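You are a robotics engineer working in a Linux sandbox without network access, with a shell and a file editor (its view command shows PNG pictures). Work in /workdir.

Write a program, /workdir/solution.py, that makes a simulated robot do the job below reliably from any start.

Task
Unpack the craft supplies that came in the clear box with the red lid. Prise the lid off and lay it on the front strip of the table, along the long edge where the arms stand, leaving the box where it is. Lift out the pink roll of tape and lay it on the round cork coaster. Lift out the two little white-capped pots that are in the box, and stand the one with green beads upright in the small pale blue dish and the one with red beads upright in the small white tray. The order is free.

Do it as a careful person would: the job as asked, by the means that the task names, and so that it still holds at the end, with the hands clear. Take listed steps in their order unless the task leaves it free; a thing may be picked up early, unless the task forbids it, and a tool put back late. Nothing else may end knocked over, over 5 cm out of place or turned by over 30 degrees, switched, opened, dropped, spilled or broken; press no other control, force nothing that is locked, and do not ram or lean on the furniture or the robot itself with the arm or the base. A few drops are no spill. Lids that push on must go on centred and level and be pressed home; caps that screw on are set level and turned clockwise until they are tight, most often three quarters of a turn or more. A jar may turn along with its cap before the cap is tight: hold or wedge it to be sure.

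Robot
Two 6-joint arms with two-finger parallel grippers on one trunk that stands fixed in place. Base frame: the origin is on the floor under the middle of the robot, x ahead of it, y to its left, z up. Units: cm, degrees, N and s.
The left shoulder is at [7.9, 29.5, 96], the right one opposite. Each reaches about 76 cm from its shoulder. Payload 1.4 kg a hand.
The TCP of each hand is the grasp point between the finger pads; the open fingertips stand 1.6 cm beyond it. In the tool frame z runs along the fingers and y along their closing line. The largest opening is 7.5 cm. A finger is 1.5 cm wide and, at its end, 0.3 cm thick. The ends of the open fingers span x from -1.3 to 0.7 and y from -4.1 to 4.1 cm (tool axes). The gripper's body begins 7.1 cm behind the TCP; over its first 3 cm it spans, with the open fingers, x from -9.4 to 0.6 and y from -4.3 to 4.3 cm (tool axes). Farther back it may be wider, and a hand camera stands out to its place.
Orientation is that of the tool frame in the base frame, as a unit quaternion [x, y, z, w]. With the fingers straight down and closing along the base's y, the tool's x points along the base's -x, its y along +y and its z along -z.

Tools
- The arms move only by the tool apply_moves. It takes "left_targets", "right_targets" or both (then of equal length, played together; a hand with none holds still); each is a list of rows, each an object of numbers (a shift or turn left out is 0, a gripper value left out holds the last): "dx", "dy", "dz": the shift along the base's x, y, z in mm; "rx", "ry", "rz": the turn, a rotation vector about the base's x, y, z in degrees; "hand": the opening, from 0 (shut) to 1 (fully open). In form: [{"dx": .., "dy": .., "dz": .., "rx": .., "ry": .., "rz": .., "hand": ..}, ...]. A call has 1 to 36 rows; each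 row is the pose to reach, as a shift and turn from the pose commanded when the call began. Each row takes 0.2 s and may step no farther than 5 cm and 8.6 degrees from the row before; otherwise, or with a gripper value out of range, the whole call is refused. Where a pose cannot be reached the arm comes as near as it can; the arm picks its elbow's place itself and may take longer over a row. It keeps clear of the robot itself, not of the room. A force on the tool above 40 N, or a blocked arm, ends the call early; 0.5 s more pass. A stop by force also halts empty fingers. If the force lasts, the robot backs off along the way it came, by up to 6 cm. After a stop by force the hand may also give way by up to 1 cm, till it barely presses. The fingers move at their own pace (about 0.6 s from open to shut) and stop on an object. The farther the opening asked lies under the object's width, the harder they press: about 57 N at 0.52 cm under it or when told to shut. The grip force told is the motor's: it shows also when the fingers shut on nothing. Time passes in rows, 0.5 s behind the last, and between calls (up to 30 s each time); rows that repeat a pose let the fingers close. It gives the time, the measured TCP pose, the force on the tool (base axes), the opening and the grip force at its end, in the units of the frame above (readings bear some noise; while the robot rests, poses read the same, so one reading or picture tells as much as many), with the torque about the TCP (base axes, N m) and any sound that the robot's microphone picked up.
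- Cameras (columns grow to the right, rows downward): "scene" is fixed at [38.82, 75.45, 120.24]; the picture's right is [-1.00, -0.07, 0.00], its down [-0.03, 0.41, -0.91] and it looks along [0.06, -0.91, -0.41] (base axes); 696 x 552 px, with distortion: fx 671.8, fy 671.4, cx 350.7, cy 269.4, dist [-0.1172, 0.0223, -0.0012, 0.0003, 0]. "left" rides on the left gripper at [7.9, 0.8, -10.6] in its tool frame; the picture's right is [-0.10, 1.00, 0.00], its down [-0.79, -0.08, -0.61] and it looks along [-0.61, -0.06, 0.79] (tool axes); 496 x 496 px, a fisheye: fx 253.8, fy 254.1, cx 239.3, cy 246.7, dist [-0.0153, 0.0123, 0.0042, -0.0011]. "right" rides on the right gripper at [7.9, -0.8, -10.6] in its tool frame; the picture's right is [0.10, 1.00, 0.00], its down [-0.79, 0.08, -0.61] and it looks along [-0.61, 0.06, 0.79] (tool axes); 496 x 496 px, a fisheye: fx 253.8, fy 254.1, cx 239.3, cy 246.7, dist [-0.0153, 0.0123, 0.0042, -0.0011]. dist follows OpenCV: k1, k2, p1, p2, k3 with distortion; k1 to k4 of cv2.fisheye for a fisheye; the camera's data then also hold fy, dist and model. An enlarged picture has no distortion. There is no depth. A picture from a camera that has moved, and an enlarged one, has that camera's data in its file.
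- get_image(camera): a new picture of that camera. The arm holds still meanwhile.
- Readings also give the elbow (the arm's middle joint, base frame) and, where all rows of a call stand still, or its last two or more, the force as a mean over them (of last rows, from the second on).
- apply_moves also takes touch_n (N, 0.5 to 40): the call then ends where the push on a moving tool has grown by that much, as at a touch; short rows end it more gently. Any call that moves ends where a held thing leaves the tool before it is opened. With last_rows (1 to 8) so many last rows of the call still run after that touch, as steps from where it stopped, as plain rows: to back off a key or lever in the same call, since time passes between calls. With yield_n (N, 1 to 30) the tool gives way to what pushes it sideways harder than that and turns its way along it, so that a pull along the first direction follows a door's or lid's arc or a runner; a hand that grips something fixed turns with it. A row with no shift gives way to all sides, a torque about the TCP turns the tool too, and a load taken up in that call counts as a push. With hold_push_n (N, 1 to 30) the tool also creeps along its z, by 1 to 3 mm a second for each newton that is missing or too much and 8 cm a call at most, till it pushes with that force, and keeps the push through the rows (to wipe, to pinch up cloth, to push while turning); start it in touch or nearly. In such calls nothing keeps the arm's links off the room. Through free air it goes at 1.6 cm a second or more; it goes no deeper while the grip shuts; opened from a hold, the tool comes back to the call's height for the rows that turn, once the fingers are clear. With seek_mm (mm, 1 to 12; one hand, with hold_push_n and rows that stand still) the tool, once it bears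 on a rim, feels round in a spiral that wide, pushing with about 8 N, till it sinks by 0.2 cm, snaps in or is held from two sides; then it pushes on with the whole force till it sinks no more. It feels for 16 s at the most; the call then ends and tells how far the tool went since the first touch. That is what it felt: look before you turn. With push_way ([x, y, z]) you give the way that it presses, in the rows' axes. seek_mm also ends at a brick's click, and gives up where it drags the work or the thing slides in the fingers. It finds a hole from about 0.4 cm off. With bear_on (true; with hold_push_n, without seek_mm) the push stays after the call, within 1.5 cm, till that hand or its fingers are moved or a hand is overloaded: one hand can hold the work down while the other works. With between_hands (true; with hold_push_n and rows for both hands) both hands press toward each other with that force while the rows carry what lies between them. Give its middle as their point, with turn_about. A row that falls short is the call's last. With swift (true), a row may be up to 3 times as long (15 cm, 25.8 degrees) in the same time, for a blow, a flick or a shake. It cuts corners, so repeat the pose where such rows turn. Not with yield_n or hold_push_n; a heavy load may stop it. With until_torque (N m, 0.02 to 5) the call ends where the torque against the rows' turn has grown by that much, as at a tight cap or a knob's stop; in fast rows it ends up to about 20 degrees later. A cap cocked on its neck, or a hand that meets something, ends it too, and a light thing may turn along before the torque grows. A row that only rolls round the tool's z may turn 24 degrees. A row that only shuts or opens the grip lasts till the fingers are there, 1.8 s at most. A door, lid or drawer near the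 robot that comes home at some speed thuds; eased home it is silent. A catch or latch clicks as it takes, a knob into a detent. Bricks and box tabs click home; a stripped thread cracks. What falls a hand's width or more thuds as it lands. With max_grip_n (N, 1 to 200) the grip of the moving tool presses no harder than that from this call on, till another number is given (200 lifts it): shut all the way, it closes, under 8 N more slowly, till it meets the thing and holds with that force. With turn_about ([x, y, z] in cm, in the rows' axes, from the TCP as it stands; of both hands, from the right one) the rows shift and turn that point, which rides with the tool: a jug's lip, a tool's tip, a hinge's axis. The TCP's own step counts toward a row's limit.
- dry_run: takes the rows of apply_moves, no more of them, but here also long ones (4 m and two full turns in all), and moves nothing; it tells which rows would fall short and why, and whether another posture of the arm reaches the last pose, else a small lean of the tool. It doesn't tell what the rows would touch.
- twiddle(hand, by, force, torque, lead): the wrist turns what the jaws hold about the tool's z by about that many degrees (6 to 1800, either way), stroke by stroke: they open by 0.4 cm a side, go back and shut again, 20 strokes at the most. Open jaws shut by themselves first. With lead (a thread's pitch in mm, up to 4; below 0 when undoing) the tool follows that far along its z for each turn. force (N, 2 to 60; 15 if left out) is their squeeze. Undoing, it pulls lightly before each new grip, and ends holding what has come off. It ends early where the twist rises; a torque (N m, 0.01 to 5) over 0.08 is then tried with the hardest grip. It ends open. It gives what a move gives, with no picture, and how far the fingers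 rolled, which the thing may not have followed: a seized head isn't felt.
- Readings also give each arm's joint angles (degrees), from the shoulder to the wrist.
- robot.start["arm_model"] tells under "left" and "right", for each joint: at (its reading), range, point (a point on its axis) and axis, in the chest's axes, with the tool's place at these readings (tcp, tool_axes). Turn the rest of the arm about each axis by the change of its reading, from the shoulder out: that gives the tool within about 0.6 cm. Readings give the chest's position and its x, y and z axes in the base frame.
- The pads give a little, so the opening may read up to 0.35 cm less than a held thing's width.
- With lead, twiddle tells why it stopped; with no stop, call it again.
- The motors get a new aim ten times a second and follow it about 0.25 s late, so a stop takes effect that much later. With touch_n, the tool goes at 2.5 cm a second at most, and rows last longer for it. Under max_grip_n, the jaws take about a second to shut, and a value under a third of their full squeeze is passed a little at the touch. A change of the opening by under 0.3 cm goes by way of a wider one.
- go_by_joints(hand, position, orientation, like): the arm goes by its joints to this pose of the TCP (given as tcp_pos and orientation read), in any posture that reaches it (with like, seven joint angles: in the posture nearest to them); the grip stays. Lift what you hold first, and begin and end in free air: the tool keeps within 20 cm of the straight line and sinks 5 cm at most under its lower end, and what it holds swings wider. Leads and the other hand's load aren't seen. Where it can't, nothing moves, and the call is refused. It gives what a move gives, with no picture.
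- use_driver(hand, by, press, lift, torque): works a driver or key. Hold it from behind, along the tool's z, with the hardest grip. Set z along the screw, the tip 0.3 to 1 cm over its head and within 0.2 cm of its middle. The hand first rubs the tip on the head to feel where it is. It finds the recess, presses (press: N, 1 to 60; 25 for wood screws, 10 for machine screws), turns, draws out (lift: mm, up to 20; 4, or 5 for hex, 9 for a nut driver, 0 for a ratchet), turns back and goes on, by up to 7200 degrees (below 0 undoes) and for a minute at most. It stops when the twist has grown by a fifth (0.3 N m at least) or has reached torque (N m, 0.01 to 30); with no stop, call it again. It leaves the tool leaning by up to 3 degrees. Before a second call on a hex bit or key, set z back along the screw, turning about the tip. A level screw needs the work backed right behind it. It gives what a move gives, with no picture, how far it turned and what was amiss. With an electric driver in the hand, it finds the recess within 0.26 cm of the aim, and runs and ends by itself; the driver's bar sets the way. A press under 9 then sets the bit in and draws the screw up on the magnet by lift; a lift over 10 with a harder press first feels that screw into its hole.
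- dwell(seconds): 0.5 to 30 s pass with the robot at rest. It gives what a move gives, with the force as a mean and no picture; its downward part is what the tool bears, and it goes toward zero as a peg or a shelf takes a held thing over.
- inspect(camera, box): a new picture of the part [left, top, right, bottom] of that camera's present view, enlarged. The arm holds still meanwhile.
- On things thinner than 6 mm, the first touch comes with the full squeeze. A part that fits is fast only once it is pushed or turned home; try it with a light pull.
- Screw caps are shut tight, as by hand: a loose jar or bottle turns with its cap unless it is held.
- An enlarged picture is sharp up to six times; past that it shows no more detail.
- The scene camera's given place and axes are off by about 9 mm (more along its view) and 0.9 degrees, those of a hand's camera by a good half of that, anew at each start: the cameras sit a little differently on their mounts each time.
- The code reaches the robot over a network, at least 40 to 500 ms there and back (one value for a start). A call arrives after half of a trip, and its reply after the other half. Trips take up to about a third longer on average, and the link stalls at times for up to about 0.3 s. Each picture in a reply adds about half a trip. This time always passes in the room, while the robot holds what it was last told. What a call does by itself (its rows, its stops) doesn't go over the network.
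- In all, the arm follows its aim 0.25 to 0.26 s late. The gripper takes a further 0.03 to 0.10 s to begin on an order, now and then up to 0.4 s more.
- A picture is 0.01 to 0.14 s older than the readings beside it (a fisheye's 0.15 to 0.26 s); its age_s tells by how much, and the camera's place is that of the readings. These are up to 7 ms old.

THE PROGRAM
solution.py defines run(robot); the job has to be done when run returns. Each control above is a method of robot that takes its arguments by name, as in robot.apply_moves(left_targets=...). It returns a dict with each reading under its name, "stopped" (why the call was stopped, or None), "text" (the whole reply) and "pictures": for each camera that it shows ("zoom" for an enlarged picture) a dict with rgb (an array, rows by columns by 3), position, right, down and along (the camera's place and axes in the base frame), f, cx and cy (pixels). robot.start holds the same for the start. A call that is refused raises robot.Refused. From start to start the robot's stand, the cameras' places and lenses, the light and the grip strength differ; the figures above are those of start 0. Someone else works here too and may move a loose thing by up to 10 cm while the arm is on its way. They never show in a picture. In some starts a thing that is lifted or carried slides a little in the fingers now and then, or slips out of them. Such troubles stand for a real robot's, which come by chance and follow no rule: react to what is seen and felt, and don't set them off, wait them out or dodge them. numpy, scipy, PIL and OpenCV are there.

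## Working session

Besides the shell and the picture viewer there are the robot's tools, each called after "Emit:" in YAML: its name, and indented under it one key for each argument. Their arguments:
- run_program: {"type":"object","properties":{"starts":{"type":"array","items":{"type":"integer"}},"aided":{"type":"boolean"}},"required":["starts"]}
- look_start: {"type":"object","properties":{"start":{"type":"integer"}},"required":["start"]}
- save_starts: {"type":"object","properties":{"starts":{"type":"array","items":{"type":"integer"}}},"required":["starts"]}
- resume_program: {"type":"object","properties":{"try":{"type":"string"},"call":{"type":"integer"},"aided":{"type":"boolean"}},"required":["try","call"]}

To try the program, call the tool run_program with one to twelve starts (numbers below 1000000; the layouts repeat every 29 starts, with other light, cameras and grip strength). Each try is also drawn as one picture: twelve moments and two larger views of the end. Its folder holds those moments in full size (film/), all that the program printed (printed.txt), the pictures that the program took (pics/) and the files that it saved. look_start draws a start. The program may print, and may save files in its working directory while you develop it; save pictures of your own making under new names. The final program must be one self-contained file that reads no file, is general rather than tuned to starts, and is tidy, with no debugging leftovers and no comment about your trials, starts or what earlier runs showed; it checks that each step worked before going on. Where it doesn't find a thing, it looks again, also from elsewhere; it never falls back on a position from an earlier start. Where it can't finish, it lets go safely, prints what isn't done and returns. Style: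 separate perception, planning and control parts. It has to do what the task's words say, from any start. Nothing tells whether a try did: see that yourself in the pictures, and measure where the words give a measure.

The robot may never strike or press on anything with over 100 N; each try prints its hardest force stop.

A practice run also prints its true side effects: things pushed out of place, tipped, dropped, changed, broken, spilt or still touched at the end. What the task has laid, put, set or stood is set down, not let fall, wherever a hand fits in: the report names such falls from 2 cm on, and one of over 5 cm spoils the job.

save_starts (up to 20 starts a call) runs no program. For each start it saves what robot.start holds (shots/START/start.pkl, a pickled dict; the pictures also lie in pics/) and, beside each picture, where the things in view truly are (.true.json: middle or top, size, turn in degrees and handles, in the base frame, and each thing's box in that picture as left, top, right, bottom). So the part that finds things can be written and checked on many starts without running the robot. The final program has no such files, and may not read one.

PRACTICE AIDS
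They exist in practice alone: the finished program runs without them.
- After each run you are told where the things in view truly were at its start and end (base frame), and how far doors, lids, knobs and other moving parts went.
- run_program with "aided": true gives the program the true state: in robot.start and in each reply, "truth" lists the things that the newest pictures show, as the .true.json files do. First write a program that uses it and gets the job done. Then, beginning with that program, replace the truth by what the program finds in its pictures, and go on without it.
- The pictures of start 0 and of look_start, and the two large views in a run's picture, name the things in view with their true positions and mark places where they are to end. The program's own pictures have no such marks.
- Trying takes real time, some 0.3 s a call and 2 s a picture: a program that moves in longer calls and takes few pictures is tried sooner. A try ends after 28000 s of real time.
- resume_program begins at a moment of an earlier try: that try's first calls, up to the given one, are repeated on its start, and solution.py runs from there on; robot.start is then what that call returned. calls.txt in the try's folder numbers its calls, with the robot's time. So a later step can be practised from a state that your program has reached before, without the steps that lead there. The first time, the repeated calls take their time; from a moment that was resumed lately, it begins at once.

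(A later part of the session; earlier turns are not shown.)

```bash
cd /workdir && cat src/2_see.py src/2b_table.py
```

```text
# ======================================================================================
# Perception
# ======================================================================================

class View:
    """A picture with its camera. `fix` moves the camera from its given to its estimated place."""

    def __init__(self, picture, fix=Pose()):
        self.rgb = np.asarray(picture["rgb"], np.float32)
        self.pose = fix @ Pose(picture["position"], frame_of([picture[axis] for axis in ("right", "down", "along")]))
        self.focal = np.array([picture["f"], picture.get("fy", picture["f"])], float)
        self.centre = np.array([picture["cx"], picture["cy"]], float)
        self.fisheye = picture.get("model") == "fisheye"
        self.dist = np.array(picture.get("dist", np.zeros(5)), float)
        self.clear = np.ones(self.rgb.shape[:2], np.uint8)
        self.tones = {}

    def tone(self, shape):
        if shape not in self.tones:
            self.tones[shape] = shape.tone(self.rgb, 0.9)
        return self.tones[shape]

    @property
    def eye(self):
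        return self.pose.p

    def project(self, points):
        c = (np.asarray(points, float) - self.eye) @ self.pose.R
        if self.fisheye:
            r = np.hypot(c[..., :1], c[..., 1:2]) + 1e-12
            t = np.arctan2(r, c[..., 2:])
            xy = c[..., :2] * t * np.polyval(np.r_[self.dist[::-1], 1], t * t) / r
        else:
            k1, k2, p1, p2, k3 = self.dist
            x, y = np.moveaxis(np.clip(c[..., :2] / np.maximum(c[..., 2:], 1e-3), -1.2, 1.2), -1, 0)
            rr = x * x + y * y
            grow = 1 + rr * (k1 + rr * (k2 + rr * k3))
            xy = np.stack([x * grow + 2 * p1 * x * y + p2 * (rr + 2 * x * x),
                           y * grow + 2 * p2 * x * y + p1 * (rr + 2 * y * y)], -1)
        return xy * self.focal + self.centre

    def rays(self, pixels):
        xy = (np.asarray(pixels, float) - self.centre) / self.focal
        if self.fisheye:
            t = r = np.linalg.norm(xy, axis=1) + 1e-12
            for _ in range(6):
                t = r / np.polyval(np.r_[self.dist[::-1], 1], t * t)
            c = np.c_[xy * (np.sin(t) / r)[:, None], np.cos(t)]
        else:
            c = unit(np.c_[cv2.undistortPoints(xy[:, None], np.eye(3), self.dist)[:, 0], np.ones(len(xy))])
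        return c @ self.pose.R.T

    def on_plane(self, pixels, z):
        rays = self.rays(pixels)
        return self.eye + rays * ((z - self.eye[2]) / np.minimum(rays[:, 2], -1e-3))[:, None]

    def edge(self, points, ways):
        """Pixels of a contour and their outward normals; it runs anticlockwise to the eye."""
        pixels = self.project(points)
        way = unit(self.project(points + 0.02 * ways) - pixels)
        return pixels, np.stack([-way[..., 1], way[..., 0]], -1)

    def shows(self, pixels):
        return sample(self.clear, pixels, cv2.BORDER_CONSTANT) > 0.99

    def hide(self, points):
        """Mark whatever lies behind the hull of these points as telling nothing."""
        cv2.fillConvexPoly(self.clear, cv2.convexHull(self.project(points).round().astype(np.int32)), 0)

    def hide_gripper(self, tool, opening):
        """Mark the gripper, and the dark corners of the fisheye, as telling nothing."""
        self.clear[:] = 0
        cv2.circle(self.clear, tuple(int(c) for c in self.centre), int(1.06 * self.focal[0]), 1, -1)
        shapes = [np.array([[0.6, y, z] for y, z in ((-8, -6), (8, -6), (8, -10), (-8, -10))]) + [[-6, 0, 0]]]
        for side in (1, -1):
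            finger = np.vstack([FINGER_OUTLINE, [[-7, 0, -7], [-7, 4, -8], [0.9, 3.5, -7.5]]])
            shapes.append((finger + [0, opening / 2, 0]) * [1, side, 1])
        for shape in shapes:
            outline = self.project(tool @ along(np.vstack([shape, shape[:1]]), 0.3)[0]).round().astype(np.int32)
            cv2.fillPoly(self.clear, [outline], 0)
            cv2.polylines(self.clear, [outline], True, 0, 5)
        self.clear[int(self.project(tool @ [-6, 0, -6])[1]):] = 0


def sample(image, pixels, border=cv2.BORDER_REPLICATE):
    pixels = np.asarray(pixels, np.float32)
    grid = pixels.reshape(-1 if pixels.ndim < 3 else len(pixels), 1 if pixels.ndim < 3 else -1, 2)
    values = cv2.remap(image.astype(np.float32), grid, None, cv2.INTER_LINEAR, borderMode=border)
    return values.reshape(pixels.shape[:-1] + image.shape[2:])


def blur(image, sigma):
    return cv2.GaussianBlur(image, (0, 0), sigma)


def strongest(image, pixels, normals, reach, rim=False):
    """Along each normal, where the image falls most steeply (or peaks most sharply), and how much."""
    offsets = np.arange(-reach - 1, reach + 1.01, 0.5)
    profile = sample(image, pixels[:, None] + normals[:, None] * offsets[:, None])
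    response = profile[:, 2:-2] - (profile[:, :-4] + profile[:, 4:]) / 2 if rim else profile[:, 1:-3] - profile[:, 3:-1]
    k = np.clip(response.argmax(1), 1, response.shape[1] - 2)
    before, peak, after = (response[np.arange(len(k)), k + d] for d in (-1, 0, 1))
    fine = np.clip(0.5 * (before - after) / np.minimum(before - 2 * peak + after, -1e-9), -1, 1)
    return pixels + normals * (offsets[k + 2] + 0.5 * fine)[:, None], peak


def fit_camera_mount(picture, tool, opening):
    """How the hand's camera truly sits, from where it sees its own fingers.

    Returns the correction in the tool frame and the fit's error in pixels.
    """
    view = View(picture, tool.inv())
    parts = [along(((FINGER_OUTLINE + [0, opening / 2, 0]) * [1, side, 1])[::side], 0.25) for side in (1, -1)]
    points, ways = (np.vstack(part) for part in zip(*parts))
    given = view.pose
    image = blur(view.rgb[..., 0], 0.8)

    def seen_with(x):
        view.pose = given.nudged(x)
        return view.edge(points, ways)

    pixels, normals = seen_with(np.zeros(6))
    shifts = np.mgrid[-28:29:2, -28:29:2].reshape(2, -1).T
    level = np.log(blur(image, 1.5) + 10)
    contrast = sample(level, pixels + 3 * normals + shifts[:, None]) - sample(level, pixels - 3 * normals + shifts[:, None])
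    rough = pixels + shifts[np.clip(contrast, -0.4, 0.4).mean(1).argmax()]
    x = least_squares(lambda x: np.r_[0.2 * (seen_with(x)[0] - rough).ravel(), x / 0.3], np.zeros(6)).x
    for reach in (8, 6, 4, 3, 2):
        pixels, normals = seen_with(x)
        found, _ = strongest(-image, pixels, normals, reach)
        fit = least_squares(lambda x: np.r_[((seen_with(x)[0] - found) * normals).sum(1) / 0.6, x / 0.35],
                            x, loss="soft_l1")
        x = fit.x
    seen_with(x)
    return view.pose @ given.inv(), 0.6 * float(np.median(np.abs(fit.fun[:-6])))


class Sighting:
    """A thing's pose as a view shows it. Subclasses tell by how many pixels a pose misses its edges."""

    def __init__(self, view, pose, oblong=True):
        self.view, self.pose, self.oblong = view, pose, oblong
        self.level = 0.0             # the height over the table at which the thing must be
        self.wobble = np.array([0.04, 0.04, 0.06, 0.5, 0.5, 0.5 if oblong else 100])     # how it may differ from that

    def fit(self, guess, spread, scale=0.7):
        """Fit the pose to the edges, within about `spread` of the guess. Large misses count for less."""
        def residuals(twist):
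            misses = self.misses(guess.nudged(twist)) / scale
            return np.r_[misses / (1 + misses * misses) ** 0.3, twist / spread]

        self.pose = guess.nudged(least_squares(residuals, guess.twist_to(self.pose), x_scale=[1, 1, 1, 5, 5, 5],
                                               max_nfev=20, ftol=1e-3).x)

    def equations(self):
        """Slopes and misses such that `slopes @ twist + misses` is unit noise for the twist to the true pose.
        Neighbouring edge points err alike, and blur may make the whole outline swell or shrink."""
        misses = self.misses(self.pose)
        slopes = [(self.misses(self.pose.nudged(0.02 * twist)) - misses) / 0.02 for twist in np.eye(6)]
        weights = 1 / (1 + misses * misses)
        system = np.array([*slopes, misses]).T
        system -= 0.7 * np.average(system, axis=0, weights=weights)
        system = np.linalg.qr(system * np.sqrt(60 * weights / len(weights))[:, None], mode="r")
        return system[:6, :6], system[:6, 6]


# ---- The lid -------------------------------------------------------------------------

def red_patches(view):
    """Masks of the larger red patches, largest first."""
    rgb = blur(view.rgb, 0.7)
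    r, g, b = np.moveaxis(rgb, -1, 0)
    red = (r - g - np.abs(g - b)) / (r + g + b + 30) > 0.12
    _, labels, stats, _ = cv2.connectedComponentsWithStats(red.astype(np.uint8))
    return [labels == k for k in 1 + np.argsort(-stats[1:, cv2.CC_STAT_AREA])[:4]
            if stats[k, cv2.CC_STAT_AREA] > 500]


def free_outline(view, mask, count=250, reach=3.0):
    """Sub-pixel points of a red patch's outline, where it lies before a lighter ground."""
    contour = max(cv2.findContours(mask.astype(np.uint8), cv2.RETR_EXTERNAL, cv2.CHAIN_APPROX_NONE)[0], key=len)
    contour = gaussian_filter1d(contour[:, 0].astype(float), 1.5, axis=0, mode="wrap")
    way = unit(np.roll(contour, -2, 0) - np.roll(contour, 2, 0))
    every = max(1, len(contour) // count)
    pixels, normals = contour[::every], np.c_[-way[:, 1], way[:, 0]][::every]
    offsets = np.linspace(-reach, reach, 25)
    profile = sample(view.rgb, pixels[:, None] + normals[:, None] * offsets[:, None])
    inner, outer = profile[:, :3].mean(1), profile[:, -3:].mean(1)
    step = outer - inner
    crossed = ((profile - inner[:, None]) * step[:, None]).sum(2) / ((step * step).sum(1) + 1e-6)[:, None]
    pixels = pixels + normals * (reach * 25 / 24 * (1 - 2 * np.clip(crossed, 0, 1).mean(1)))[:, None]
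    lighter = outer.sum(1) > 0.95 * inner.sum(1)
    neutral = (outer[:, 0] - outer[:, 1]) / (outer.sum(1) + 30) < 0.08
    return pixels[lighter & neutral & view.shows(pixels)]


def outside_hull(points, corners):
    hull = corners[cv2.convexHull(corners.astype(np.float32), returnPoints=False)[:, 0]]
    sides = np.roll(hull, -1, 0) - hull
    normals = unit(np.c_[sides[:, 1], -sides[:, 0]])
    return (points @ normals.T - (hull * normals).sum(1)).max(1)


class LidSighting(Sighting):
    """The lid, by its outline against what lies behind it."""

    def __init__(self, view, pose, pixels):
        super().__init__(view, pose)
        rays = view.rays(pixels) @ view.pose.R
        self.axes = Rotation.align_vectors([rays.mean(0)], [UP])[0].as_matrix()
        rays = rays @ self.axes
        flat, to_pixels = rays[:, :2] / rays[:, 2:], np.abs(rays[:, 2]) ** 1.5 * view.focal[0]
        outermost = outside_hull(flat, flat) * to_pixels > -5        # glare may have eaten into the patch
        self.flat, self.to_pixels = flat[outermost], to_pixels[outermost]

    def misses(self, pose):
        parts = [(self.view.pose.inv() @ pose) @ part @ self.axes for part in LID_PARTS]
        gaps = [outside_hull(self.flat, part[:, :2] / np.maximum(part[:, 2:], 0.5)) for part in parts]
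        return np.min(gaps, 0) * self.to_pixels


def find_lid(view, height, near=None):
    """A sighting of the lid at about this height, or None. `near` is where it is expected."""
    for mask in red_patches(view):
        pixels = free_outline(view, mask)
        if len(pixels) < 60:
            continue
        guesses = [] if near is None else [near]
        top = view.on_plane(np.argwhere(mask)[::7, ::-1], height + LID_HALF[2] / 2)
        middle, size, angle = cv2.minAreaRect(top[:, :2].astype(np.float32))
        if 9 < max(size) < 32:
            guesses.append(Pose([*middle, height], yawed(wrap(angle + (90 if size[1] > size[0] else 0), 180))))
        for guess in guesses:
            lid = LidSighting(view, guess, pixels)
            for scale in (5, 0.7):
                lid.fit(guess, np.array([3, 3, 1.5, 3, 3, 10]), scale)
            whole = np.ptp(view.project(lid.pose @ LID_PARTS[0]), axis=0).max()
            if (np.mean(np.abs(lid.misses(lid.pose)) < 1) > 0.7 and np.ptp(pixels, axis=0).max() > 0.6 * whole
                    and abs(lid.pose.p[2] - height) < 4 and lid.pose.R[2, 2] > 0.97):
                return lid
    return None


def find_lid_below(view, ceiling):
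    """A sighting of the lid when its height is not known yet, or None."""
    for height in ceiling - np.arange(5, 45, 5):
        lid = find_lid(view, height)
        if lid:
            for _ in range(2):
                lid = find_lid(view, lid.pose.p[2], lid.pose) or lid
            return lid
    return None


# ---- The table -----------------------------------------------------------------------

class Overhead:
    """A view redrawn to scale as if from straight above, for things at one height.
    Rows run along x and columns along y."""

    def __init__(self, view, centre, half, z, cell):
        self.cell, self.z = cell, z
        self.xs, self.ys = (c + np.arange(-h, h, cell) for c, h in zip(centre[:2], np.broadcast_to(half, 2)))
        self.points = np.stack([*np.meshgrid(self.xs, self.ys, indexing="ij"),
                                np.full((len(self.xs), len(self.ys)), z)], -1)
        pixels = view.project(self.points)
        self.rgb, self.shown = sample(view.rgb, pixels), view.shows(pixels)

    def pixels(self, points):
        return (np.asarray(points)[..., 1::-1] - [self.ys[0], self.xs[0]]) / self.cell


def chroma(rgb):
    return rgb / (rgb.sum(-1, keepdims=True) + 1e-3)


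def table_colour(view, near, z):
    """The table's colour in this view: that of the lighter half of what lies round a place."""
    above = Overhead(view, near, 14, z, 0.4)
    rgb = above.rgb[above.shown] if above.shown.any() else view.rgb.reshape(-1, 3)
    return np.median(rgb[rgb.sum(1) >= np.median(rgb.sum(1))], axis=0)


def bare_table(above, colour):
    """Where an overhead picture shows nothing but the table, lit or shaded."""
    rgb = cv2.medianBlur(above.rgb, 5) / colour
    return (np.abs(chroma(rgb) - 1 / 3).sum(-1) < 0.07) & (rgb.mean(-1) > 0.4)


def find_front_edge(view, box, z):
    """A frame on the table's near edge, abreast of the box and with x into the table, or None."""
    above = Overhead(view, box - [16, 0, 0], (24, 36), z, 0.2)
    bare = bare_table(above, table_colour(view, box, z))
    evidence = np.where(above.shown, bare - 0.5, 0).astype(np.float32)
    depths, offsets = np.arange(-34, -4, 0.2), np.arange(-34, 34, 0.5)
    best, edge = 0.3, None
    for angle in np.arange(-15, 15.1, 1.0):
        lines = Pose(box, yawed(angle)) @ np.stack(np.broadcast_arrays(depths[:, None], offsets, 0), -1)
        profile = sample(evidence, above.pixels(lines), cv2.BORDER_CONSTANT).mean(1)
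        rise = np.convolve(profile, np.r_[np.ones(8), -np.ones(8)] / 8, "same")
        if rise.max() > best:
            best = rise.max()
            edge = Pose([*box[:2], z], yawed(angle)) @ Pose([depths[rise.argmax()] - 0.1, 0, 0])
    return edge


def is_bare(view, spot, half):
    """Whether the view shows a rectangle of the table to be free."""
    above = Overhead(view, spot.p, max(half) + 3, spot.p[2], 0.2)
    inside = (np.abs((spot.inv() @ above.points)[..., :2]) < half).all(-1)
    taken = ~bare_table(above, table_colour(view, spot.p, spot.p[2])) & above.shown
    return above.shown[inside].mean() > 0.7 and taken[inside].mean() < 0.01
```

```bash
cd /workdir && cat src/2c_things.py src/2d_scene.py
```

```text
# ---- The open box and the small things -----------------------------------------------

class Shape:
    """What a thing looks like from above.

    Across its level contours a blend of the colours' logarithms falls from the inside out, or,
    for a thin rim, peaks. `tint` bounds its colour as the logarithms of red/green and blue/green
    against the table's. `floor` is the height at which something stands in or on it.
    """

    def __init__(self, loops, blend, tint, least=0.55, faint=0.006, rim=False, skirt=0.0, floor=None):
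        step = sum(np.ptp(loop, axis=0).max() for loop in loops) / 20
        parts = [along(np.vstack([loop, loop[:1]]), step) for loop in loops]
        self.points, self.ways = (np.vstack(part) for part in zip(*parts))
        self.blend, self.tint = np.array(blend, np.float32), np.array(tint)
        self.least, self.faint, self.rim, self.skirt, self.floor = least, faint, rim, skirt, floor
        self.top, self.half = self.points[0, 2], self.points[:, :2].max(0)
        self.oblong = np.ptp(self.half) > 0.5

    def tone(self, rgb, sigma):
        return 1.7 * np.log(blur(rgb, sigma) + 90) @ self.blend

    def contour(self, view, pose):
        """Points of the contours; where the side shows, its foot counts."""
        points = pose @ self.points
        facing = (np.cross(self.ways @ pose.R.T, UP) * (view.eye - points)).sum(1) > 0
        return points - self.skirt * facing[:, None] * UP

    def covers(self, pose, point, margin=0.0):
        local = np.abs(pose.inv() @ point)[:2]
        return bool((local < self.half + margin).all() if self.oblong else np.hypot(*local) < self.half[0] + margin)


GREY, NEUTRAL = np.full(3, 1 / 3), ((-0.15, -0.2), (0.15, 0.2))
POT = Shape([circle(CAP_RADIUS, POT_HEIGHT)], GREY, NEUTRAL, least=0.65)
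SHAPES = {
    "box": Shape([rounded_rect(8.1, 4.5, 2.6, BOX_HEIGHT)], -GREY, NEUTRAL, least=0.55, floor=0.4),
    "coaster": Shape([circle(4.04, 0.45, 64)], (0, -0.3, -0.7), ((-0.1, -0.9), (0.4, -0.1)), skirt=0.45, floor=0.5),
    "dish": Shape([circle(4.1, 1.45, 64)], (-1.5, 0, 1.5), ((-0.4, -0.04), (-0.01, 0.4)), least=0.5, floor=0.38),
    "tray": Shape([rounded_rect(4.27, 2.34, 0.6, 1.1, 3)], GREY, NEUTRAL, least=0.6, faint=0.015, rim=True, floor=0.25),
    "tape": Shape([circle(TAPE_RADIUS, TAPE_HEIGHT), circle(TAPE_HOLE, TAPE_HEIGHT)[::-1]],
                  (0.9, -1.0, 0.5), ((0.1, 0.05), (0.9, 0.9)), least=0.45),
    "green": POT,
    "red": POT,
}
POTS = ("green", "red")
PLACES = {"red": "tray", "green": "dish", "tape": "coaster"}


class ShapeSighting(Sighting):
    """A small thing or the open box, by the edges along its level contours."""

    def __init__(self, view, pose, shape):
        super().__init__(view, pose, shape.oblong)
        self.shape = shape

    def trace(self, reach):
        """Find the edges within so many pixels of the contours."""
        shape, view = self.shape, self.view
        points = shape.contour(view, self.pose)
        pixels, normals = view.edge(points, shape.ways @ self.pose.R.T)
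        found, strength = strongest(view.tone(shape), pixels, normals, reach, shape.rim)
        self.shown = view.shows(pixels + 3 * normals) & view.shows(pixels - 3 * normals)
        valid = self.shown & (strength > shape.faint)
        self.points, self.found, self.normals = self.pose.inv() @ points[valid], found[valid], normals[valid]

    def misses(self, pose):
        return ((self.view.project(pose @ self.points) - self.found) * self.normals).sum(1)

    def share(self):
        """How much of the contours lies on edges."""
        return (np.abs(self.misses(self.pose)) < 0.9).sum() / max(self.shown.sum(), 0.7 * len(self.shown))

    def colour(self):
        ring = self.shape.points[:len(self.shape.points) // 2 if self.shape is SHAPES["tape"] else None]
        pixels = self.view.project(self.pose @ (ring * [0.83, 0.83, 1]))
        return np.median(sample(self.view.rgb, pixels)[self.view.shows(pixels)].reshape(-1, 3), axis=0) + 1

    def foot(self, z):
        """Where the thing is if it stands at this height."""
        middle = self.view.project(self.pose @ (self.shape.top * UP))
        return self.view.on_plane([middle], z + self.shape.top)[0] - self.shape.top * UP


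def candidates(view, shape, near, radius, turns):
    """Poses, best first, at which the picture's edges run as the shape's would."""
    cell = shape.half[0] / (20 if shape.oblong else 11)
    above = Overhead(view, near, radius + 1.4 * shape.half[0], near[2] + shape.top, cell)
    d_x, d_y = np.gradient(shape.tone(above.rgb, 1.0))
    fields = np.array([np.gradient(d_x)[0], np.gradient(d_x)[1], np.gradient(d_y)[1]] if shape.rim else [d_x, d_y])
    shown = cv2.erode(above.shown.astype(np.uint8), np.ones((5, 5)))
    fields *= shown / (np.linalg.norm(fields, axis=0) + 0.008)
    half = int(1.1 * np.linalg.norm(shape.points[:, :2], axis=1).max() / cell) + 1
    best, best_yaw = np.full(shown.shape, -1.0), np.zeros(shown.shape)
    for yaw in turns if shape.oblong else [0]:
        x, y = (np.cross(shape.ways, UP) @ yawed(yaw).T).T[:2]
        for scale in (0.94, 1.0, 1.06):
            cells = tuple((half + scale * (shape.points @ yawed(yaw).T)[:, :2] / cell).round().astype(int).T)
            score = 0
            for field, weights in zip(fields, [x * x, 2 * x * y, y * y] if shape.rim else [x, y]):
                kernel = np.zeros((2 * half + 1,) * 2, np.float32)
                np.add.at(kernel, cells, -weights / len(weights))
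                score = score + cv2.filter2D(field, -1, kernel, borderType=cv2.BORDER_CONSTANT)
            best_yaw[score > best] = yaw
            best = np.maximum(best, score)
    offset = above.points - view.eye
    steep = -offset[..., 2] > 0.6 * np.linalg.norm(offset, axis=-1)
    within = np.linalg.norm(above.points[..., :2] - near[:2], axis=-1) < radius
    peaks = np.argwhere((best == cv2.dilate(best, np.ones((9, 9)))) & (best > 0.22) & steep & within)
    return [Pose(above.points[peak] - shape.top * UP, yawed(best_yaw[peak]))
            for peak in sorted(map(tuple, peaks), key=lambda peak: -best[peak])]


def sightings_of(view, shape, poses, table, least):
    """Those of the poses at which the view has the shape's colour and contours, fitted."""
    for pose in poses:
        sighting = ShapeSighting(view, pose, shape)
        tint = np.log(sighting.colour() / table)
        tint = tint[[0, 2]] - tint[1]
        if (tint < shape.tint[0]).any() or (tint > shape.tint[1]).any():
            continue
        for reach in (max(3, round(0.06 * np.ptp(view.project(pose @ shape.points), axis=0).max())), 3, 2):
            sighting.trace(reach)
            sighting.fit(pose, np.array([5, 5, 0.6, 1.5, 1.5, 20 if shape.oblong else 0.1]))
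        if sighting.share() > least:
            yield sighting


def beads(view, foot, table):
    """How red (about 0.2 for red beads, 0 for green) and how light the inside of a pot looks."""
    facing = heading(view.eye - foot)
    side = [yawed(facing + angle) @ [1.1, 0, z] for angle in range(-60, 61, 10) for z in np.arange(0.6, 3.3, 0.2)]
    rgb = (sample(blur(view.rgb, 1.0), view.project(foot + side)) + 3) / (table + 3)
    darkest = rgb[rgb[:, 2] <= np.percentile(rgb[:, 2], 35)]
    return float(np.median(np.log(darkest[:, 0] / darkest[:, 1]))), float(np.median(darkest[:, 2]))


def body_of(name, margin=0.0):
    """Points round the foot and the top of a pot or of the tape."""
    radius, height = (CAP_RADIUS, POT_HEIGHT) if name in POTS else (TAPE_RADIUS, TAPE_HEIGHT)
    return np.vstack([circle(radius + margin, -margin, 16), circle(radius + margin, height + margin, 16)])


def likeness(first, second, points):
    """How alike (up to 1) two pictures of one camera are, within the hull of the points."""
    covered = copy(first)
    covered.clear = first.clear.copy()
    covered.hide(points)
    patch = first.clear > covered.clear
    details = [(blur(grey, 1.5) - blur(grey, 6))[patch] for grey in (np.log(v.rgb.mean(2) + 12) for v in (first, second))]
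    return float(np.corrcoef(*details)[0, 1])


# ---- Putting the views together ------------------------------------------------------

class Belief:
    """One joint normal distribution over named blocks of numbers."""

    def __init__(self, sizes):
        ends = np.cumsum(list(sizes.values()))
        self.slots = {name: slice(end - size, end) for (name, size), end in zip(sizes.items(), ends)}
        self.mean, self.cov = np.zeros(ends[-1]), np.zeros((ends[-1], ends[-1]))

    def __getitem__(self, name):
        return self.mean[self.slots[name]]

    def rows(self, name):
        """The matrix that picks a block out of all the numbers."""
        return np.eye(len(self.mean))[self.slots[name]]

    def drift(self, name, noise, keep=1.0):
        """Keep only a share of a block, and add noise of this covariance."""
        slot = self.slots[name]
        self.mean[slot] *= keep
        self.cov[slot] *= keep
        self.cov[:, slot] *= keep
        self.cov[slot, slot] += noise

    def set(self, name, mean, spread):
        self.drift(name, np.diag(np.square(spread)), keep=0.0)
        self.mean[self.slots[name]] = mean

    def copy(self, source, name):
        rows = np.eye(len(self.mean))
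        rows[self.slots[name]] = self.rows(source)
        self.mean, self.cov = rows @ self.mean, rows @ self.cov @ rows.T

    def surprise(self, rows, misses, noise):
        """The chi-square of a measurement which says that `rows @ change + misses` is noise."""
        return float(misses @ np.linalg.solve(rows @ self.cov @ rows.T + noise, misses))

    def learn(self, rows, misses, noise):
        """The Kalman update for such a measurement."""
        gain = np.linalg.solve(rows @ self.cov @ rows.T + noise, rows @ self.cov).T
        self.mean = self.mean - gain @ misses
        self.cov = self.cov - gain @ rows @ self.cov
        self.cov = (self.cov + self.cov.T) / 2


class Scene:
    """The table's height and the things on it. Each view corrects both them and the arm that took it."""

    BLOCKS = {"table": 1, "lid": 3, **dict.fromkeys(SHAPES, 3)}      # of the belief: x, y and yaw of each thing
    ANYWHERE = np.array([20, 20, 60.0])
    UNLIKELY = 22.0                  # a chi-square

    def __init__(self, belief, lid):
        self.belief, self.levels = belief, {}
        belief.set("table", lid.p[2] - LID_SEATED, [1.5])
        self.put("lid", lid, LID_SEATED, [2, 2, 5])
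        self.put("box", lid, 0.0, [2, 2, 5])

    def __contains__(self, name):
        return name in self.levels

    def __getitem__(self, name):
        """The pose of a thing's foot, or of the lid's middle."""
        x, y, yaw = self.belief[name]
        return Pose([x, y, self.table + self.levels[name]], yawed(wrap(yaw, 180)))

    @property
    def table(self):
        return self.belief["table"][0]

    def put(self, name, pose, level, spread):
        self.belief.set(name, [*pose.p[:2], pose.yaw], spread)
        self.levels[name] = level

    def colour(self, view):
        return table_colour(view, self["box"].p, self.table)

    def holder(self, point):
        """The name of what a thing at this point stands in or on, or None."""
        return next((name for name, shape in SHAPES.items()
                     if shape.floor and name in self and shape.covers(self[name], point)), None)

    def level(self, point):
        holder = self.holder(point)
        return SHAPES[holder].floor if holder else 0.0

    def floor(self, point):
        return np.array([*point[:2], self.table + self.level(point)])

    def swap_pots(self):
        green, red = (self.belief.slots[pot] for pot in POTS)
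        self.belief.slots.update(green=red, red=green)
        self.levels.update(green=self.levels["red"], red=self.levels["green"])

    def measurement(self, arm, name, sighting, anywhere=False):
        """What a sighting says of the belief; with `anywhere`, only through the thing's height and lean."""
        seen = sighting.pose
        last = seen if anywhere else self[name]
        expected = Pose([*last.p[:2], self.table + sighting.level],
                        yawed(seen.yaw + wrap(last.yaw - seen.yaw, 180) * sighting.oblong))
        thing, lever = np.zeros((6, len(self.belief.mean))), np.eye(6)
        thing[[0, 1, 5, 2]] = np.vstack([self.belief.rows(name), self.belief.rows("table")])
        lever[:3, 3:] = np.radians(np.cross(expected.p - arm.pose.p, np.eye(3)))
        wobble = sighting.wobble.copy()
        wobble[[0, 1, 5]] += anywhere * self.ANYWHERE
        slopes, misses = sighting.equations()
        return (slopes @ (thing - lever @ arm.error_rows()), misses + slopes @ seen.twist_to(expected),
                np.eye(6) + (slopes * wobble ** 2) @ slopes.T)

    def surprise(self, arm, name, sighting, anywhere=False):
        return self.belief.surprise(*self.measurement(arm, name, sighting, anywhere)) if anywhere or name in self else np.inf

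    def absorb(self, arm, view, sightings):
        """Take in the sightings of one view, the least surprising first.
        A thing that is far from where it was has been moved, or is new."""
        pending = dict(sightings)
        while pending:
            surprise, name = min((self.surprise(arm, name, sighting), name) for name, sighting in pending.items())
            sighting, before = pending.pop(name), arm.pose
            note("chi", name, surprise, self.surprise(arm, name, sighting, True))
            if surprise > self.UNLIKELY:
                self.put(name, sighting.pose, sighting.level, self.ANYWHERE)
            self.levels[name] = sighting.level
            self.belief.learn(*self.measurement(arm, name, sighting))
            for rider in (view, *sightings.values()):
                rider.pose = arm.pose @ before.inv() @ rider.pose

    def see_lid(self, arm, view, loose):
        """Look for the lid, on the box or on the table. Returns whether it was seen."""
        last = self["lid"]
        lid = (find_lid(view, last.p[2], last)
               or find_lid(view, self.table + (LID_LYING if self.lid_on_box else LID_SEATED)))
        if lid is None:
            return False
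        if lid.pose.p[2] < self.table + (LID_LYING + LID_SEATED) / 2:
            lid.level, lid.wobble[2:5] = LID_LYING, (0.3, 4, 4)
        elif loose:
            lid.level, lid.wobble[2:5] = LID_LOOSE, (0.15, 1, 1)
        else:
            lid.level = LID_SEATED
        self.absorb(arm, view, {"lid": lid})
        if self.lid_on_box:
            self.belief.copy("lid", "box")
        return True

    @property
    def lid_on_box(self):
        return self.levels["lid"] > (LID_LYING + LID_SEATED) / 2

    def search(self, arm, view, name, widely, taken=()):
        """A sighting of a thing where it was or else, if `widely`, farther off; or None."""
        shape, colour, searches = SHAPES[name], self.colour(view), []
        if name in self:
            last = self[name]
            searches.append((last.p, 2.2 if shape is POT else 4, last.yaw + np.array([-6, 0, 6]), False))
            searches += [(last.p, 15, range(0, 180, 6), True)] * widely
        elif widely:
            box = self["box"].p
            searches.append((box, 32, range(0, 180, 6), True) if shape.floor else (self.floor(box), 8, [0], True))
        for near, radius, turns, wide in searches:
            poses = [pose for pose in candidates(view, shape, near, radius, turns)
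                     if all(apart(pose.p, other) > 2.4 for other in taken)]
            for sighting in sightings_of(view, shape, poses[:5 if wide else 2], colour, shape.least + 0.08 * wide):
                foot = sighting.foot(near[2])
                sighting.level = 0.0 if shape.floor else self.level(foot)
                if shape is POT and wide and beads(view, foot, colour)[1] > 0.5:
                    continue
                if self.surprise(arm, name, sighting, anywhere=True) < self.UNLIKELY:
                    return sighting
                note("implausible", name, self.surprise(arm, name, sighting, True), sighting.pose.p)
        return None

    def update(self, arm, view, wanted, held=None):
        """Take in a view. All things in it serve to correct the arm, but only the wanted ones
        are searched for widely. Returns the names of what was seen."""
        packed = {name: self[name].p for name in PLACES if name in self and self.holder(self[name].p) == "box"}
        for name in packed:
            self.belief.drift(name, 0.08 ** 2 * np.eye(3))
        seen = set()
        for group in (("coaster", "dish", "tray", "tape"), POTS):
            sightings = {}
            for name in sorted(set(group) - {held}, key=lambda name: (name in wanted, name)):
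                taken = [other.pose.p for other in sightings.values() if name in POTS]
                sighting = self.search(arm, view, name, name in wanted, taken)
                if sighting:
                    sightings[name] = sighting
            self.absorb(arm, view, sightings)
            seen |= set(sightings)
        shifts = [apart(self[name].p, packed[name]) for name in seen & set(packed)]
        box = self.search(arm, view, "box", True) if shifts and min(shifts) > 1.2 else None
        if box:
            self.put("box", box.pose, 0.0, [0.5, 0.5, 3])
        return seen
```

```bash
cd /workdir && cat src/3_ctl.py src/4_plan.py
```

```text
# ======================================================================================
# Control
# ======================================================================================

SIDES = ("left", "right")


class Chain:
    """Kinematics of one arm."""

    JOINTS = [0, 1, 3, 4, 5, 6]      # of the seven readings, those that belong to a real joint
    WEIGHTS = np.repeat([1.0, 0.05], 3)      # where a pose is out of reach, the tool leans rather than falls short

    def __init__(self, model, chest):
        self.rest, self.range = (np.array(model[key], float)[self.JOINTS].T for key in ("at", "range"))
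        self.points = chest @ np.array(model["point"])[self.JOINTS]
        self.axes = unit(np.array(model["axis"])[self.JOINTS]) @ chest.R.T
        self.tool = chest @ Pose(model["tcp"], frame_of(model["tool_axes"]))

    def forward(self, q):
        """The tool's pose, and its twist for a degree of each joint."""
        frame, points, axes = Pose(), [], []
        for point, axis, spin in zip(self.points, self.axes, turn(self.axes * (q - self.rest)[:, None])):
            points.append(frame @ point)
            axes.append(frame.R @ axis)
            frame = frame @ Pose(point - spin @ point, spin)
        tool = frame @ self.tool
        return tool, np.hstack([np.radians(np.cross(axes, tool.p - np.array(points))), axes]).T

    def inverse(self, goal, q, limits=None):
        """Joint angles within the limits that come nearest to the goal, and by how much they miss it."""
        low, high = self.range if limits is None else limits
        q = np.clip(q, low, high)
        for _ in range(30):
            tool, jacobian = self.forward(q)
            error = tool.twist_to(goal) * self.WEIGHTS
            system = np.vstack([jacobian * self.WEIGHTS[:, None], 0.003 * np.eye(6)])
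            bounds = np.maximum(low - q, -15), np.minimum(high - q, 15)
            step = lsq_linear(system, np.r_[error, np.zeros(6)], bounds, "bvls").x
            q = q + step
            if np.abs(step).max() < 0.02:
                break
        return q, float(np.linalg.norm(error))


class Arm:
    """One arm: where it truly is, and what must be commanded to get it somewhere.

    The readings err by the zeros of the joints and the place of the arm's foot, which stay, and by
    some play at the tool, which changes with the posture. The cameras keep the belief in them up to date.
    """

    BLOCKS = {"zeros": (1.0, 1.2, 1.8, 2.5, 2.2, 2.2), "foot": (3, 3, 3), "play": (0.25, 0.25, 0.25, 0.7, 0.7, 0.7)}
    DEAD_BAND = np.array([0.2, 0.62, 0.4, 0.3, 0.4, 0.25])     # lag of each joint by friction
    STIFFNESS = np.array([1.31, 1.31, 1.31, 0.175, 0.52, 0.175])       # N m per degree
    MARGINS = np.array([1.5, 1.5, 15, 1.5, 1.5, 1.5])          # from the joints' stops; the elbow stays bent
    RESERVE = np.array([4, 4, 10, 5, 3, 4])                    # what a plan keeps on top of these

    def __init__(self, name, reply, belief):
        self.name, self.side, self.belief = name, 1 if name == "left" else -1, belief
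        self.chain = Chain(reply["arm_model"][name], Pose(reply["chest position"], frame_of(reply["chest axes"])))
        self.mount = Pose()          # the true camera from the given one, in the tool frame
        self.sag = np.zeros(6)       # the joints' steady lag, learnt on the way
        self.lead = np.zeros(6)      # the way in which each joint was last driven
        self.read(reply)
        self.commanded = self.last_look = self.reading
        for block, spread in self.BLOCKS.items():
            belief.set((name, block), 0, spread)
        belief.learn(self.error_rows()[:3], np.zeros(3), 0.7 ** 2 * np.eye(3))   # the TCP's place is read fairly well

    def read(self, reply):
        self.reading = Pose(reply[self.name + "_tcp_pos"],
                            Rotation.from_quat(reply[self.name + "_orientation"]).as_matrix())
        self.opening = reply[self.name + "_opening"]
        self.q = self.chain.inverse(self.reading, np.array(reply[self.name + "_joint angles"])[Chain.JOINTS])[0]

    @property
    def errors(self):
        """The believed error of the joints, and the twist of the tool beyond that."""
        zeros, foot, play = (self.belief[self.name, block] for block in self.BLOCKS)
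        return zeros, play + np.r_[foot, 0, 0, 0]

    def error_rows(self):
        """How the true tool twists with the belief's numbers."""
        zeros, foot, play = (self.belief.rows((self.name, block)) for block in self.BLOCKS)
        return self.chain.forward(self.q + self.errors[0])[1] @ zeros + np.eye(6, 3) @ foot + play

    @property
    def pose(self):
        zeros, twist = self.errors
        return self.chain.forward(self.q + zeros)[0].nudged(twist)

    @property
    def shoulder(self):
        return self.chain.points[0]

    def view(self, picture):
        """The view of a picture just taken. The farther the arm has come since the last, the more its play has changed."""
        keep = 0.97 * np.exp(-np.linalg.norm(self.last_look.twist_to(self.reading) / np.repeat([40, 80], 3)))
        self.belief.drift((self.name, "play"), (1 - keep ** 2) * np.diag(self.BLOCKS["play"]) ** 2, keep)
        self.last_look = self.reading
        view = View(picture, self.pose @ self.mount @ self.reading.inv())
        view.hide_gripper(self.pose, self.opening)
        return view

    def joints_for(self, pose, q, reserve=0.0):
        """The joint readings at which the tool truly comes nearest to a pose, and its miss there."""
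        zeros, twist = self.errors
        margins = self.MARGINS + reserve * self.RESERVE
        q, miss = self.chain.inverse(pose.nudged(-twist), q + zeros, self.chain.range + zeros + [margins, -margins])
        return q - zeros, miss

    def reaches(self, *poses, reserve=1.0):
        q = self.chain.rest
        for pose in poses:
            q, miss = self.joints_for(pose, q, reserve)
            if miss > 0.02:
                return False
        return True

    def commands(self, path, loads=None):
        """Poses to command for a path, leading each joint by its friction, sag and load.

        A load is a force and the point of the tool at which it is to be exerted.
        """
        q, slack, out = self.q, self.q, []
        for k, pose in enumerate(path):
            q = self.joints_for(pose, q)[0]
            slack = np.clip(slack, q - 0.15, q + 0.15)
            self.lead = (q - slack) / 0.15
            aim = q + self.sag + self.DEAD_BAND * self.lead
            if loads is not None:
                force, point = loads[k]
                wrench = np.r_[np.degrees(force), np.cross(pose.R @ point, force)] / 100
                aim = aim + self.chain.forward(q)[1].T @ wrench / self.STIFFNESS
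            out.append(self.chain.forward(np.clip(aim, *(self.chain.range + [[0.3], [-0.3]])))[0])
        return out

    def learn_sag(self):
        """After a move through free air: what of the joints' lag is not friction."""
        lag = self.chain.inverse(self.commanded, self.q)[0] - self.q
        self.sag = np.where(np.abs(self.lead) > 0.99,
                            0.4 * self.sag + 0.6 * (lag - self.DEAD_BAND * self.lead),
                            np.clip(self.sag, lag - 1.2 * self.DEAD_BAND, lag + 1.2 * self.DEAD_BAND))


class Rig:
    """The robot's controls: both arms, the cameras and the microphone."""

    MAX_ROWS = 36

    def __init__(self, robot):
        self.robot, self.sounds, self.swaying = robot, [], False
        blocks = {(name, block): len(spread) for name in SIDES for block, spread in Arm.BLOCKS.items()}
        self.belief = Belief({**blocks, **Scene.BLOCKS})
        self.arms = [Arm(name, robot.start, self.belief) for name in SIDES]

    def take(self, reply):
        for arm in self.arms:
            if arm.name + "_tcp_pos" in reply:
                arm.read(reply)
        for line in reply["text"].splitlines():
            if line.startswith("heard"):
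                self.sounds += re.findall(r"[a-z]+", line)[1:]
        return reply

    def picture(self, camera):
        """A picture, once the arms have come to rest."""
        if self.swaying:
            self.take(self.robot.dwell(seconds=1.0))
            self.swaying = False
        return self.take(self.robot.get_image(camera=camera))["pictures"][camera]

    def look(self, arm):
        return arm.view(self.picture(arm.name))

    def play(self, commands, openings=None, **options):
        """Run equally long lists of commanded poses. Returns why it stopped early, or None."""
        rows, last = [], {arm: arm.commanded for arm in commands}
        for poses in zip(*commands.values()):
            row = dict(zip(commands, poses))
            count = max(last[arm].steps_to(row[arm], 4.8, 8.3) for arm in row)
            rows += [{arm: last[arm].toward(row[arm], (k + 1) / count) for arm in row} for k in range(count)]
            last = row
        for first in range(0, len(rows), self.MAX_ROWS):
            chunk = rows[first:first + self.MAX_ROWS]
            targets = {arm.name + "_targets": [self.row(arm, row[arm], (openings or {}).get(arm)) for row in chunk]
                       for arm in commands}
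            reply, self.swaying = self.take(self.robot.apply_moves(**targets, **options)), True
            for arm in commands:
                arm.commanded = chunk[-1][arm]
                if reply["stopped"] or arm.name + " hand out of reach" in reply["text"]:
                    arm.commanded, arm.sag, arm.lead = arm.reading, np.zeros(6), np.zeros(6)
            if reply["stopped"]:
                return reply["stopped"]
        return None

    @staticmethod
    def row(arm, pose, opening):
        numbers = np.r_[10 * (pose.p - arm.commanded.p), rotvec(pose.R @ arm.commanded.R.T)]
        row = dict(zip(("dx", "dy", "dz", "rx", "ry", "rz"), map(float, numbers)))
        if opening is not None:
            row["hand"] = min(1.0, opening / FULL_OPENING)
        return row

    def move(self, goals, step=3.0, opening=None, exact=False, touching=False):
        """Straight moves of one or both arms. `exact` takes up what is left of the way;
        `touching` says that something may be in the way."""
        for _ in range(3 if exact else 1):
            starts = {arm: arm.pose for arm in goals}
            count = max(starts[arm].steps_to(goal, step, 6) for arm, goal in goals.items())
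            pace = np.minimum(1, np.minimum(np.arange(1, count + 4), np.arange(count + 3, 0, -1)) / 3)
            shares = np.cumsum(pace) / pace.sum()            # gently off, and gently to rest
            commands = {arm: arm.commands([starts[arm].toward(goal, share) for share in shares])
                        for arm, goal in goals.items()}
            stopped = self.play(commands, dict.fromkeys(goals, opening))
            if stopped:
                return stopped
            short = max(np.linalg.norm(arm.pose.p - goal.p) for arm, goal in goals.items())
            if not touching:
                if short > 3:
                    return "the arm fell short of its aim"
                for arm in goals:
                    arm.learn_sag()
            if short < 0.15:
                break
        return None

    def grip(self, arm, opening, force=200):
        """Work the fingers, with the arm at rest."""
        return self.play({arm: [arm.commanded] * 4}, {arm: opening}, max_grip_n=force)


# ======================================================================================
# Planning
# ======================================================================================

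FINGERS_DOWN = np.diag([-1.0, 1.0, -1.0])


def pointing(yaw, tilt):
    """Fingers down, leaning out by `tilt` toward `yaw`, and closing across that way."""
    return yawed(yaw) @ turn([0, -tilt, 0]) @ FINGERS_DOWN


def tool_at(point, axes, tool_point=TIP):
    return Pose(point - axes @ tool_point, axes)


def rest_pose(arm):
    return Pose(arm.shoulder * [1, 1, 0] + [22, 3 * arm.side, arm.shoulder[2] + 4], pointing(0, 0))


def lookout(arm, target, height, tilt=20, yaw=None):
    """A pose over the target from which the camera sees it clear of the fingers, or None."""
    outward = heading(target - arm.shoulder)
    for back in (0, 5, 10, 15):
        spot = target + height * UP - yawed(outward) @ [back, 0, 0]
        for lean in range(tilt, 50, 5):
            pose = tool_at(spot, pointing(outward / 2 if yaw is None else yaw, lean))
            if arm.reaches(pose):
                return pose
    return None


PRISE_OPENING = 4.6
PRISE_LEVEL = -0.95                  # of the fingertips, from the lid's middle: just under its edge
PRISE_WEIGHT = 3.0                   # with which each bears down, so that the box can't roll


def lever_tip(arm):
    """The inner edge of the lower fingertip of a hand that comes from its side of the box."""
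    return TIP + [0, arm.side * PRISE_OPENING / 2, 0]


def lever_pose(arm, lid, out, up, pitch):
    """That fingertip beside the lid's long side, `out` and `up` from the lid's middle."""
    axes = lid.R @ turn([-arm.side * (90 - pitch), 0, 0]) @ FINGERS_DOWN
    return tool_at(lid @ [0, arm.side * out, up], axes, lever_tip(arm))


@dataclass
class Grasp:
    arm: Arm
    hold: Pose           # the tool in the frame of the thing, turned by `yaw`
    yaw: float
    opening: float

    def at(self, point):
        return Pose(point, yawed(self.yaw)) @ self.hold

    @property
    def foot(self):
        """The pose of the held thing."""
        return self.arm.pose @ self.hold.inv()


def plan_lid_grasp(arms, lid):
    """A pinch of the raised rim from above, on the arm's own side of the lid."""
    for tilt in range(0, 31, 5):
        for arm in sorted(arms, key=lambda arm: apart(arm.shoulder, lid.p)):
            hold = tool_at(np.array([0, arm.side * LID_RIM, LID_RECESS]), pointing(0, tilt))
            grasp = Grasp(arm, hold, wrap(lid.yaw, 180), 2.5)
            if arm.reaches(grasp.at(lid.p), grasp.at(lid.p).raised(3)):
                return grasp
    return None


def lid_spots(edge, grasp):
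    """Places for the held lid on the front strip, lengthwise along the edge, nearest first."""
    side = grasp.arm.side
    spots = [edge @ Pose([LID_HALF[1] + 2.2, side * offset, LID_LYING], yawed(-90 * side)) for offset in range(19, 40, 4)]
    return [spot for spot in spots if grasp.arm.reaches(spot @ grasp.hold, (spot @ grasp.hold).raised(3))]


def gripper_points(arm, opening):
    """Points on the hull of the fingers, the gripper's body and the camera, in the tool frame."""
    points = [[x, side * (opening / 2 + thick), TIP[2] - d]
              for d in np.arange(0, 8.1, 0.5) for side in (1, -1) for thick in (0, 0.3 + 0.32 * d)
              for x in np.linspace(0.7, -0.5 - 0.72 * d, 3)]
    points += [[x, y, z] for x in (0.6, -4.4, -9.4) for y in np.linspace(-4.3, 4.3, 5) for z in (-7.1, -10)]
    points += [[7.9 + x, 0.8 * arm.side + y, -10.6 + z] for x in (-1.5, 1.5) for y in (-1.5, 1.5) for z in (-1.5, 1.5)]
    return np.array(points)


def room_to_box(points, box):
    """How far the points stay from the walls of the open box."""
    local = box.inv() @ points
    height = np.clip(local[:, 2] / BOX_HEIGHT, 0, 1)
    corner = np.abs(local[:, :2]) - np.c_[4.6 + 0.6 * height, 1.1 + 0.5 * height]
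    outward = np.linalg.norm(np.maximum(corner, 0), axis=1) + np.minimum(corner.max(1), 0) - 2.4
    sideways = np.maximum(-outward, outward - 0.5)
    return float(np.maximum(sideways, local[:, 2] - BOX_HEIGHT).min())


def room_to_thing(points, name, foot):
    radius, height = body_of(name).max(0)[[0, 2]]
    offset = points - foot
    return float(np.maximum(np.hypot(offset[:, 0], offset[:, 1]) - radius, offset[:, 2] - height).min())


def room(grasp, foot, name, scene):
    """The least clearance of the open hand round a thing and on its way up from there.
    Brushing the box's wall does less harm than meeting another thing, and counts for less."""
    points = grasp.at(foot) @ gripper_points(grasp.arm, grasp.opening)
    points = np.vstack([points + lift * UP for lift in (0, 1.5, 3)])
    return min([room_to_box(points, scene["box"]) + 0.6]
               + [room_to_thing(points, other, scene[other].p) for other in PLACES
                  if other != name and other in scene])


def plan_release(grasp, name, foot, scene, reserves=(1.0, 0.5, 0.0)):
    """The grasp, turned so that the held thing can be set down with its foot there; or None."""
    outward = heading(foot - grasp.arm.shoulder)
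    for reserve in reserves:
        for yaw in sorted(outward + np.arange(-90, 91, 10), key=lambda yaw: abs(yaw - 0.8 * outward)):
            turned = replace(grasp, yaw=yaw)
            if (room(turned, foot, name, scene) > 0.8 + 0.5 * reserve
                    and grasp.arm.reaches(turned.at(foot), turned.at(foot).raised(2), reserve=reserve)):
                return turned
    return None


def plan_grasp(arms, name, places, scene):
    """The grasp with most room that also lets the same hand set the thing down at these places.

    A pot is taken by its cap. The open fingers don't fit round the tape in the box,
    so it is taken by its wall, with one finger in the hole.
    """
    foot, options = scene[name].p, []
    for arm in arms:
        outward = heading(foot - arm.shoulder)
        for yaw in wrap(scene["box"].yaw, 15) + np.arange(-105, 106, 15):
            for tilt in range(15, 46, 5):
                if name in POTS:
                    holds = [tool_at((POT_HEIGHT - CAP_HEIGHT / 2) * UP, pointing(0, tilt), np.array([-0.6, 0, 0.2]))]
                else:
                    holds = [tool_at(np.array([0, side * 1.6, 0.35]), pointing(0, tilt)) for side in (1, -1)]
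                for hold in holds:
                    grasp = Grasp(arm, hold, yaw, 4.2 if name in POTS else 2.5)
                    free = min(room(grasp, foot, name, scene), 0.8 if name in POTS else 1.4)
                    if free > 0.3:
                        options.append((free - 0.012 * tilt - 0.001 * abs(yaw - outward), grasp))
    options.sort(key=lambda option: -option[0])
    for reserve in (1.0, 0.4):
        hopeless = set()
        for _, grasp in options:
            key, pose = (grasp.arm, tuple(grasp.hold.p)), grasp.at(foot)
            if key not in hopeless and grasp.arm.reaches(pose, pose.raised(4), reserve=reserve):
                if all(plan_release(grasp, name, scene.floor(scene[place].p), scene, [reserve]) for place in places):
                    return grasp
                hopeless.add(key)
    return None
```

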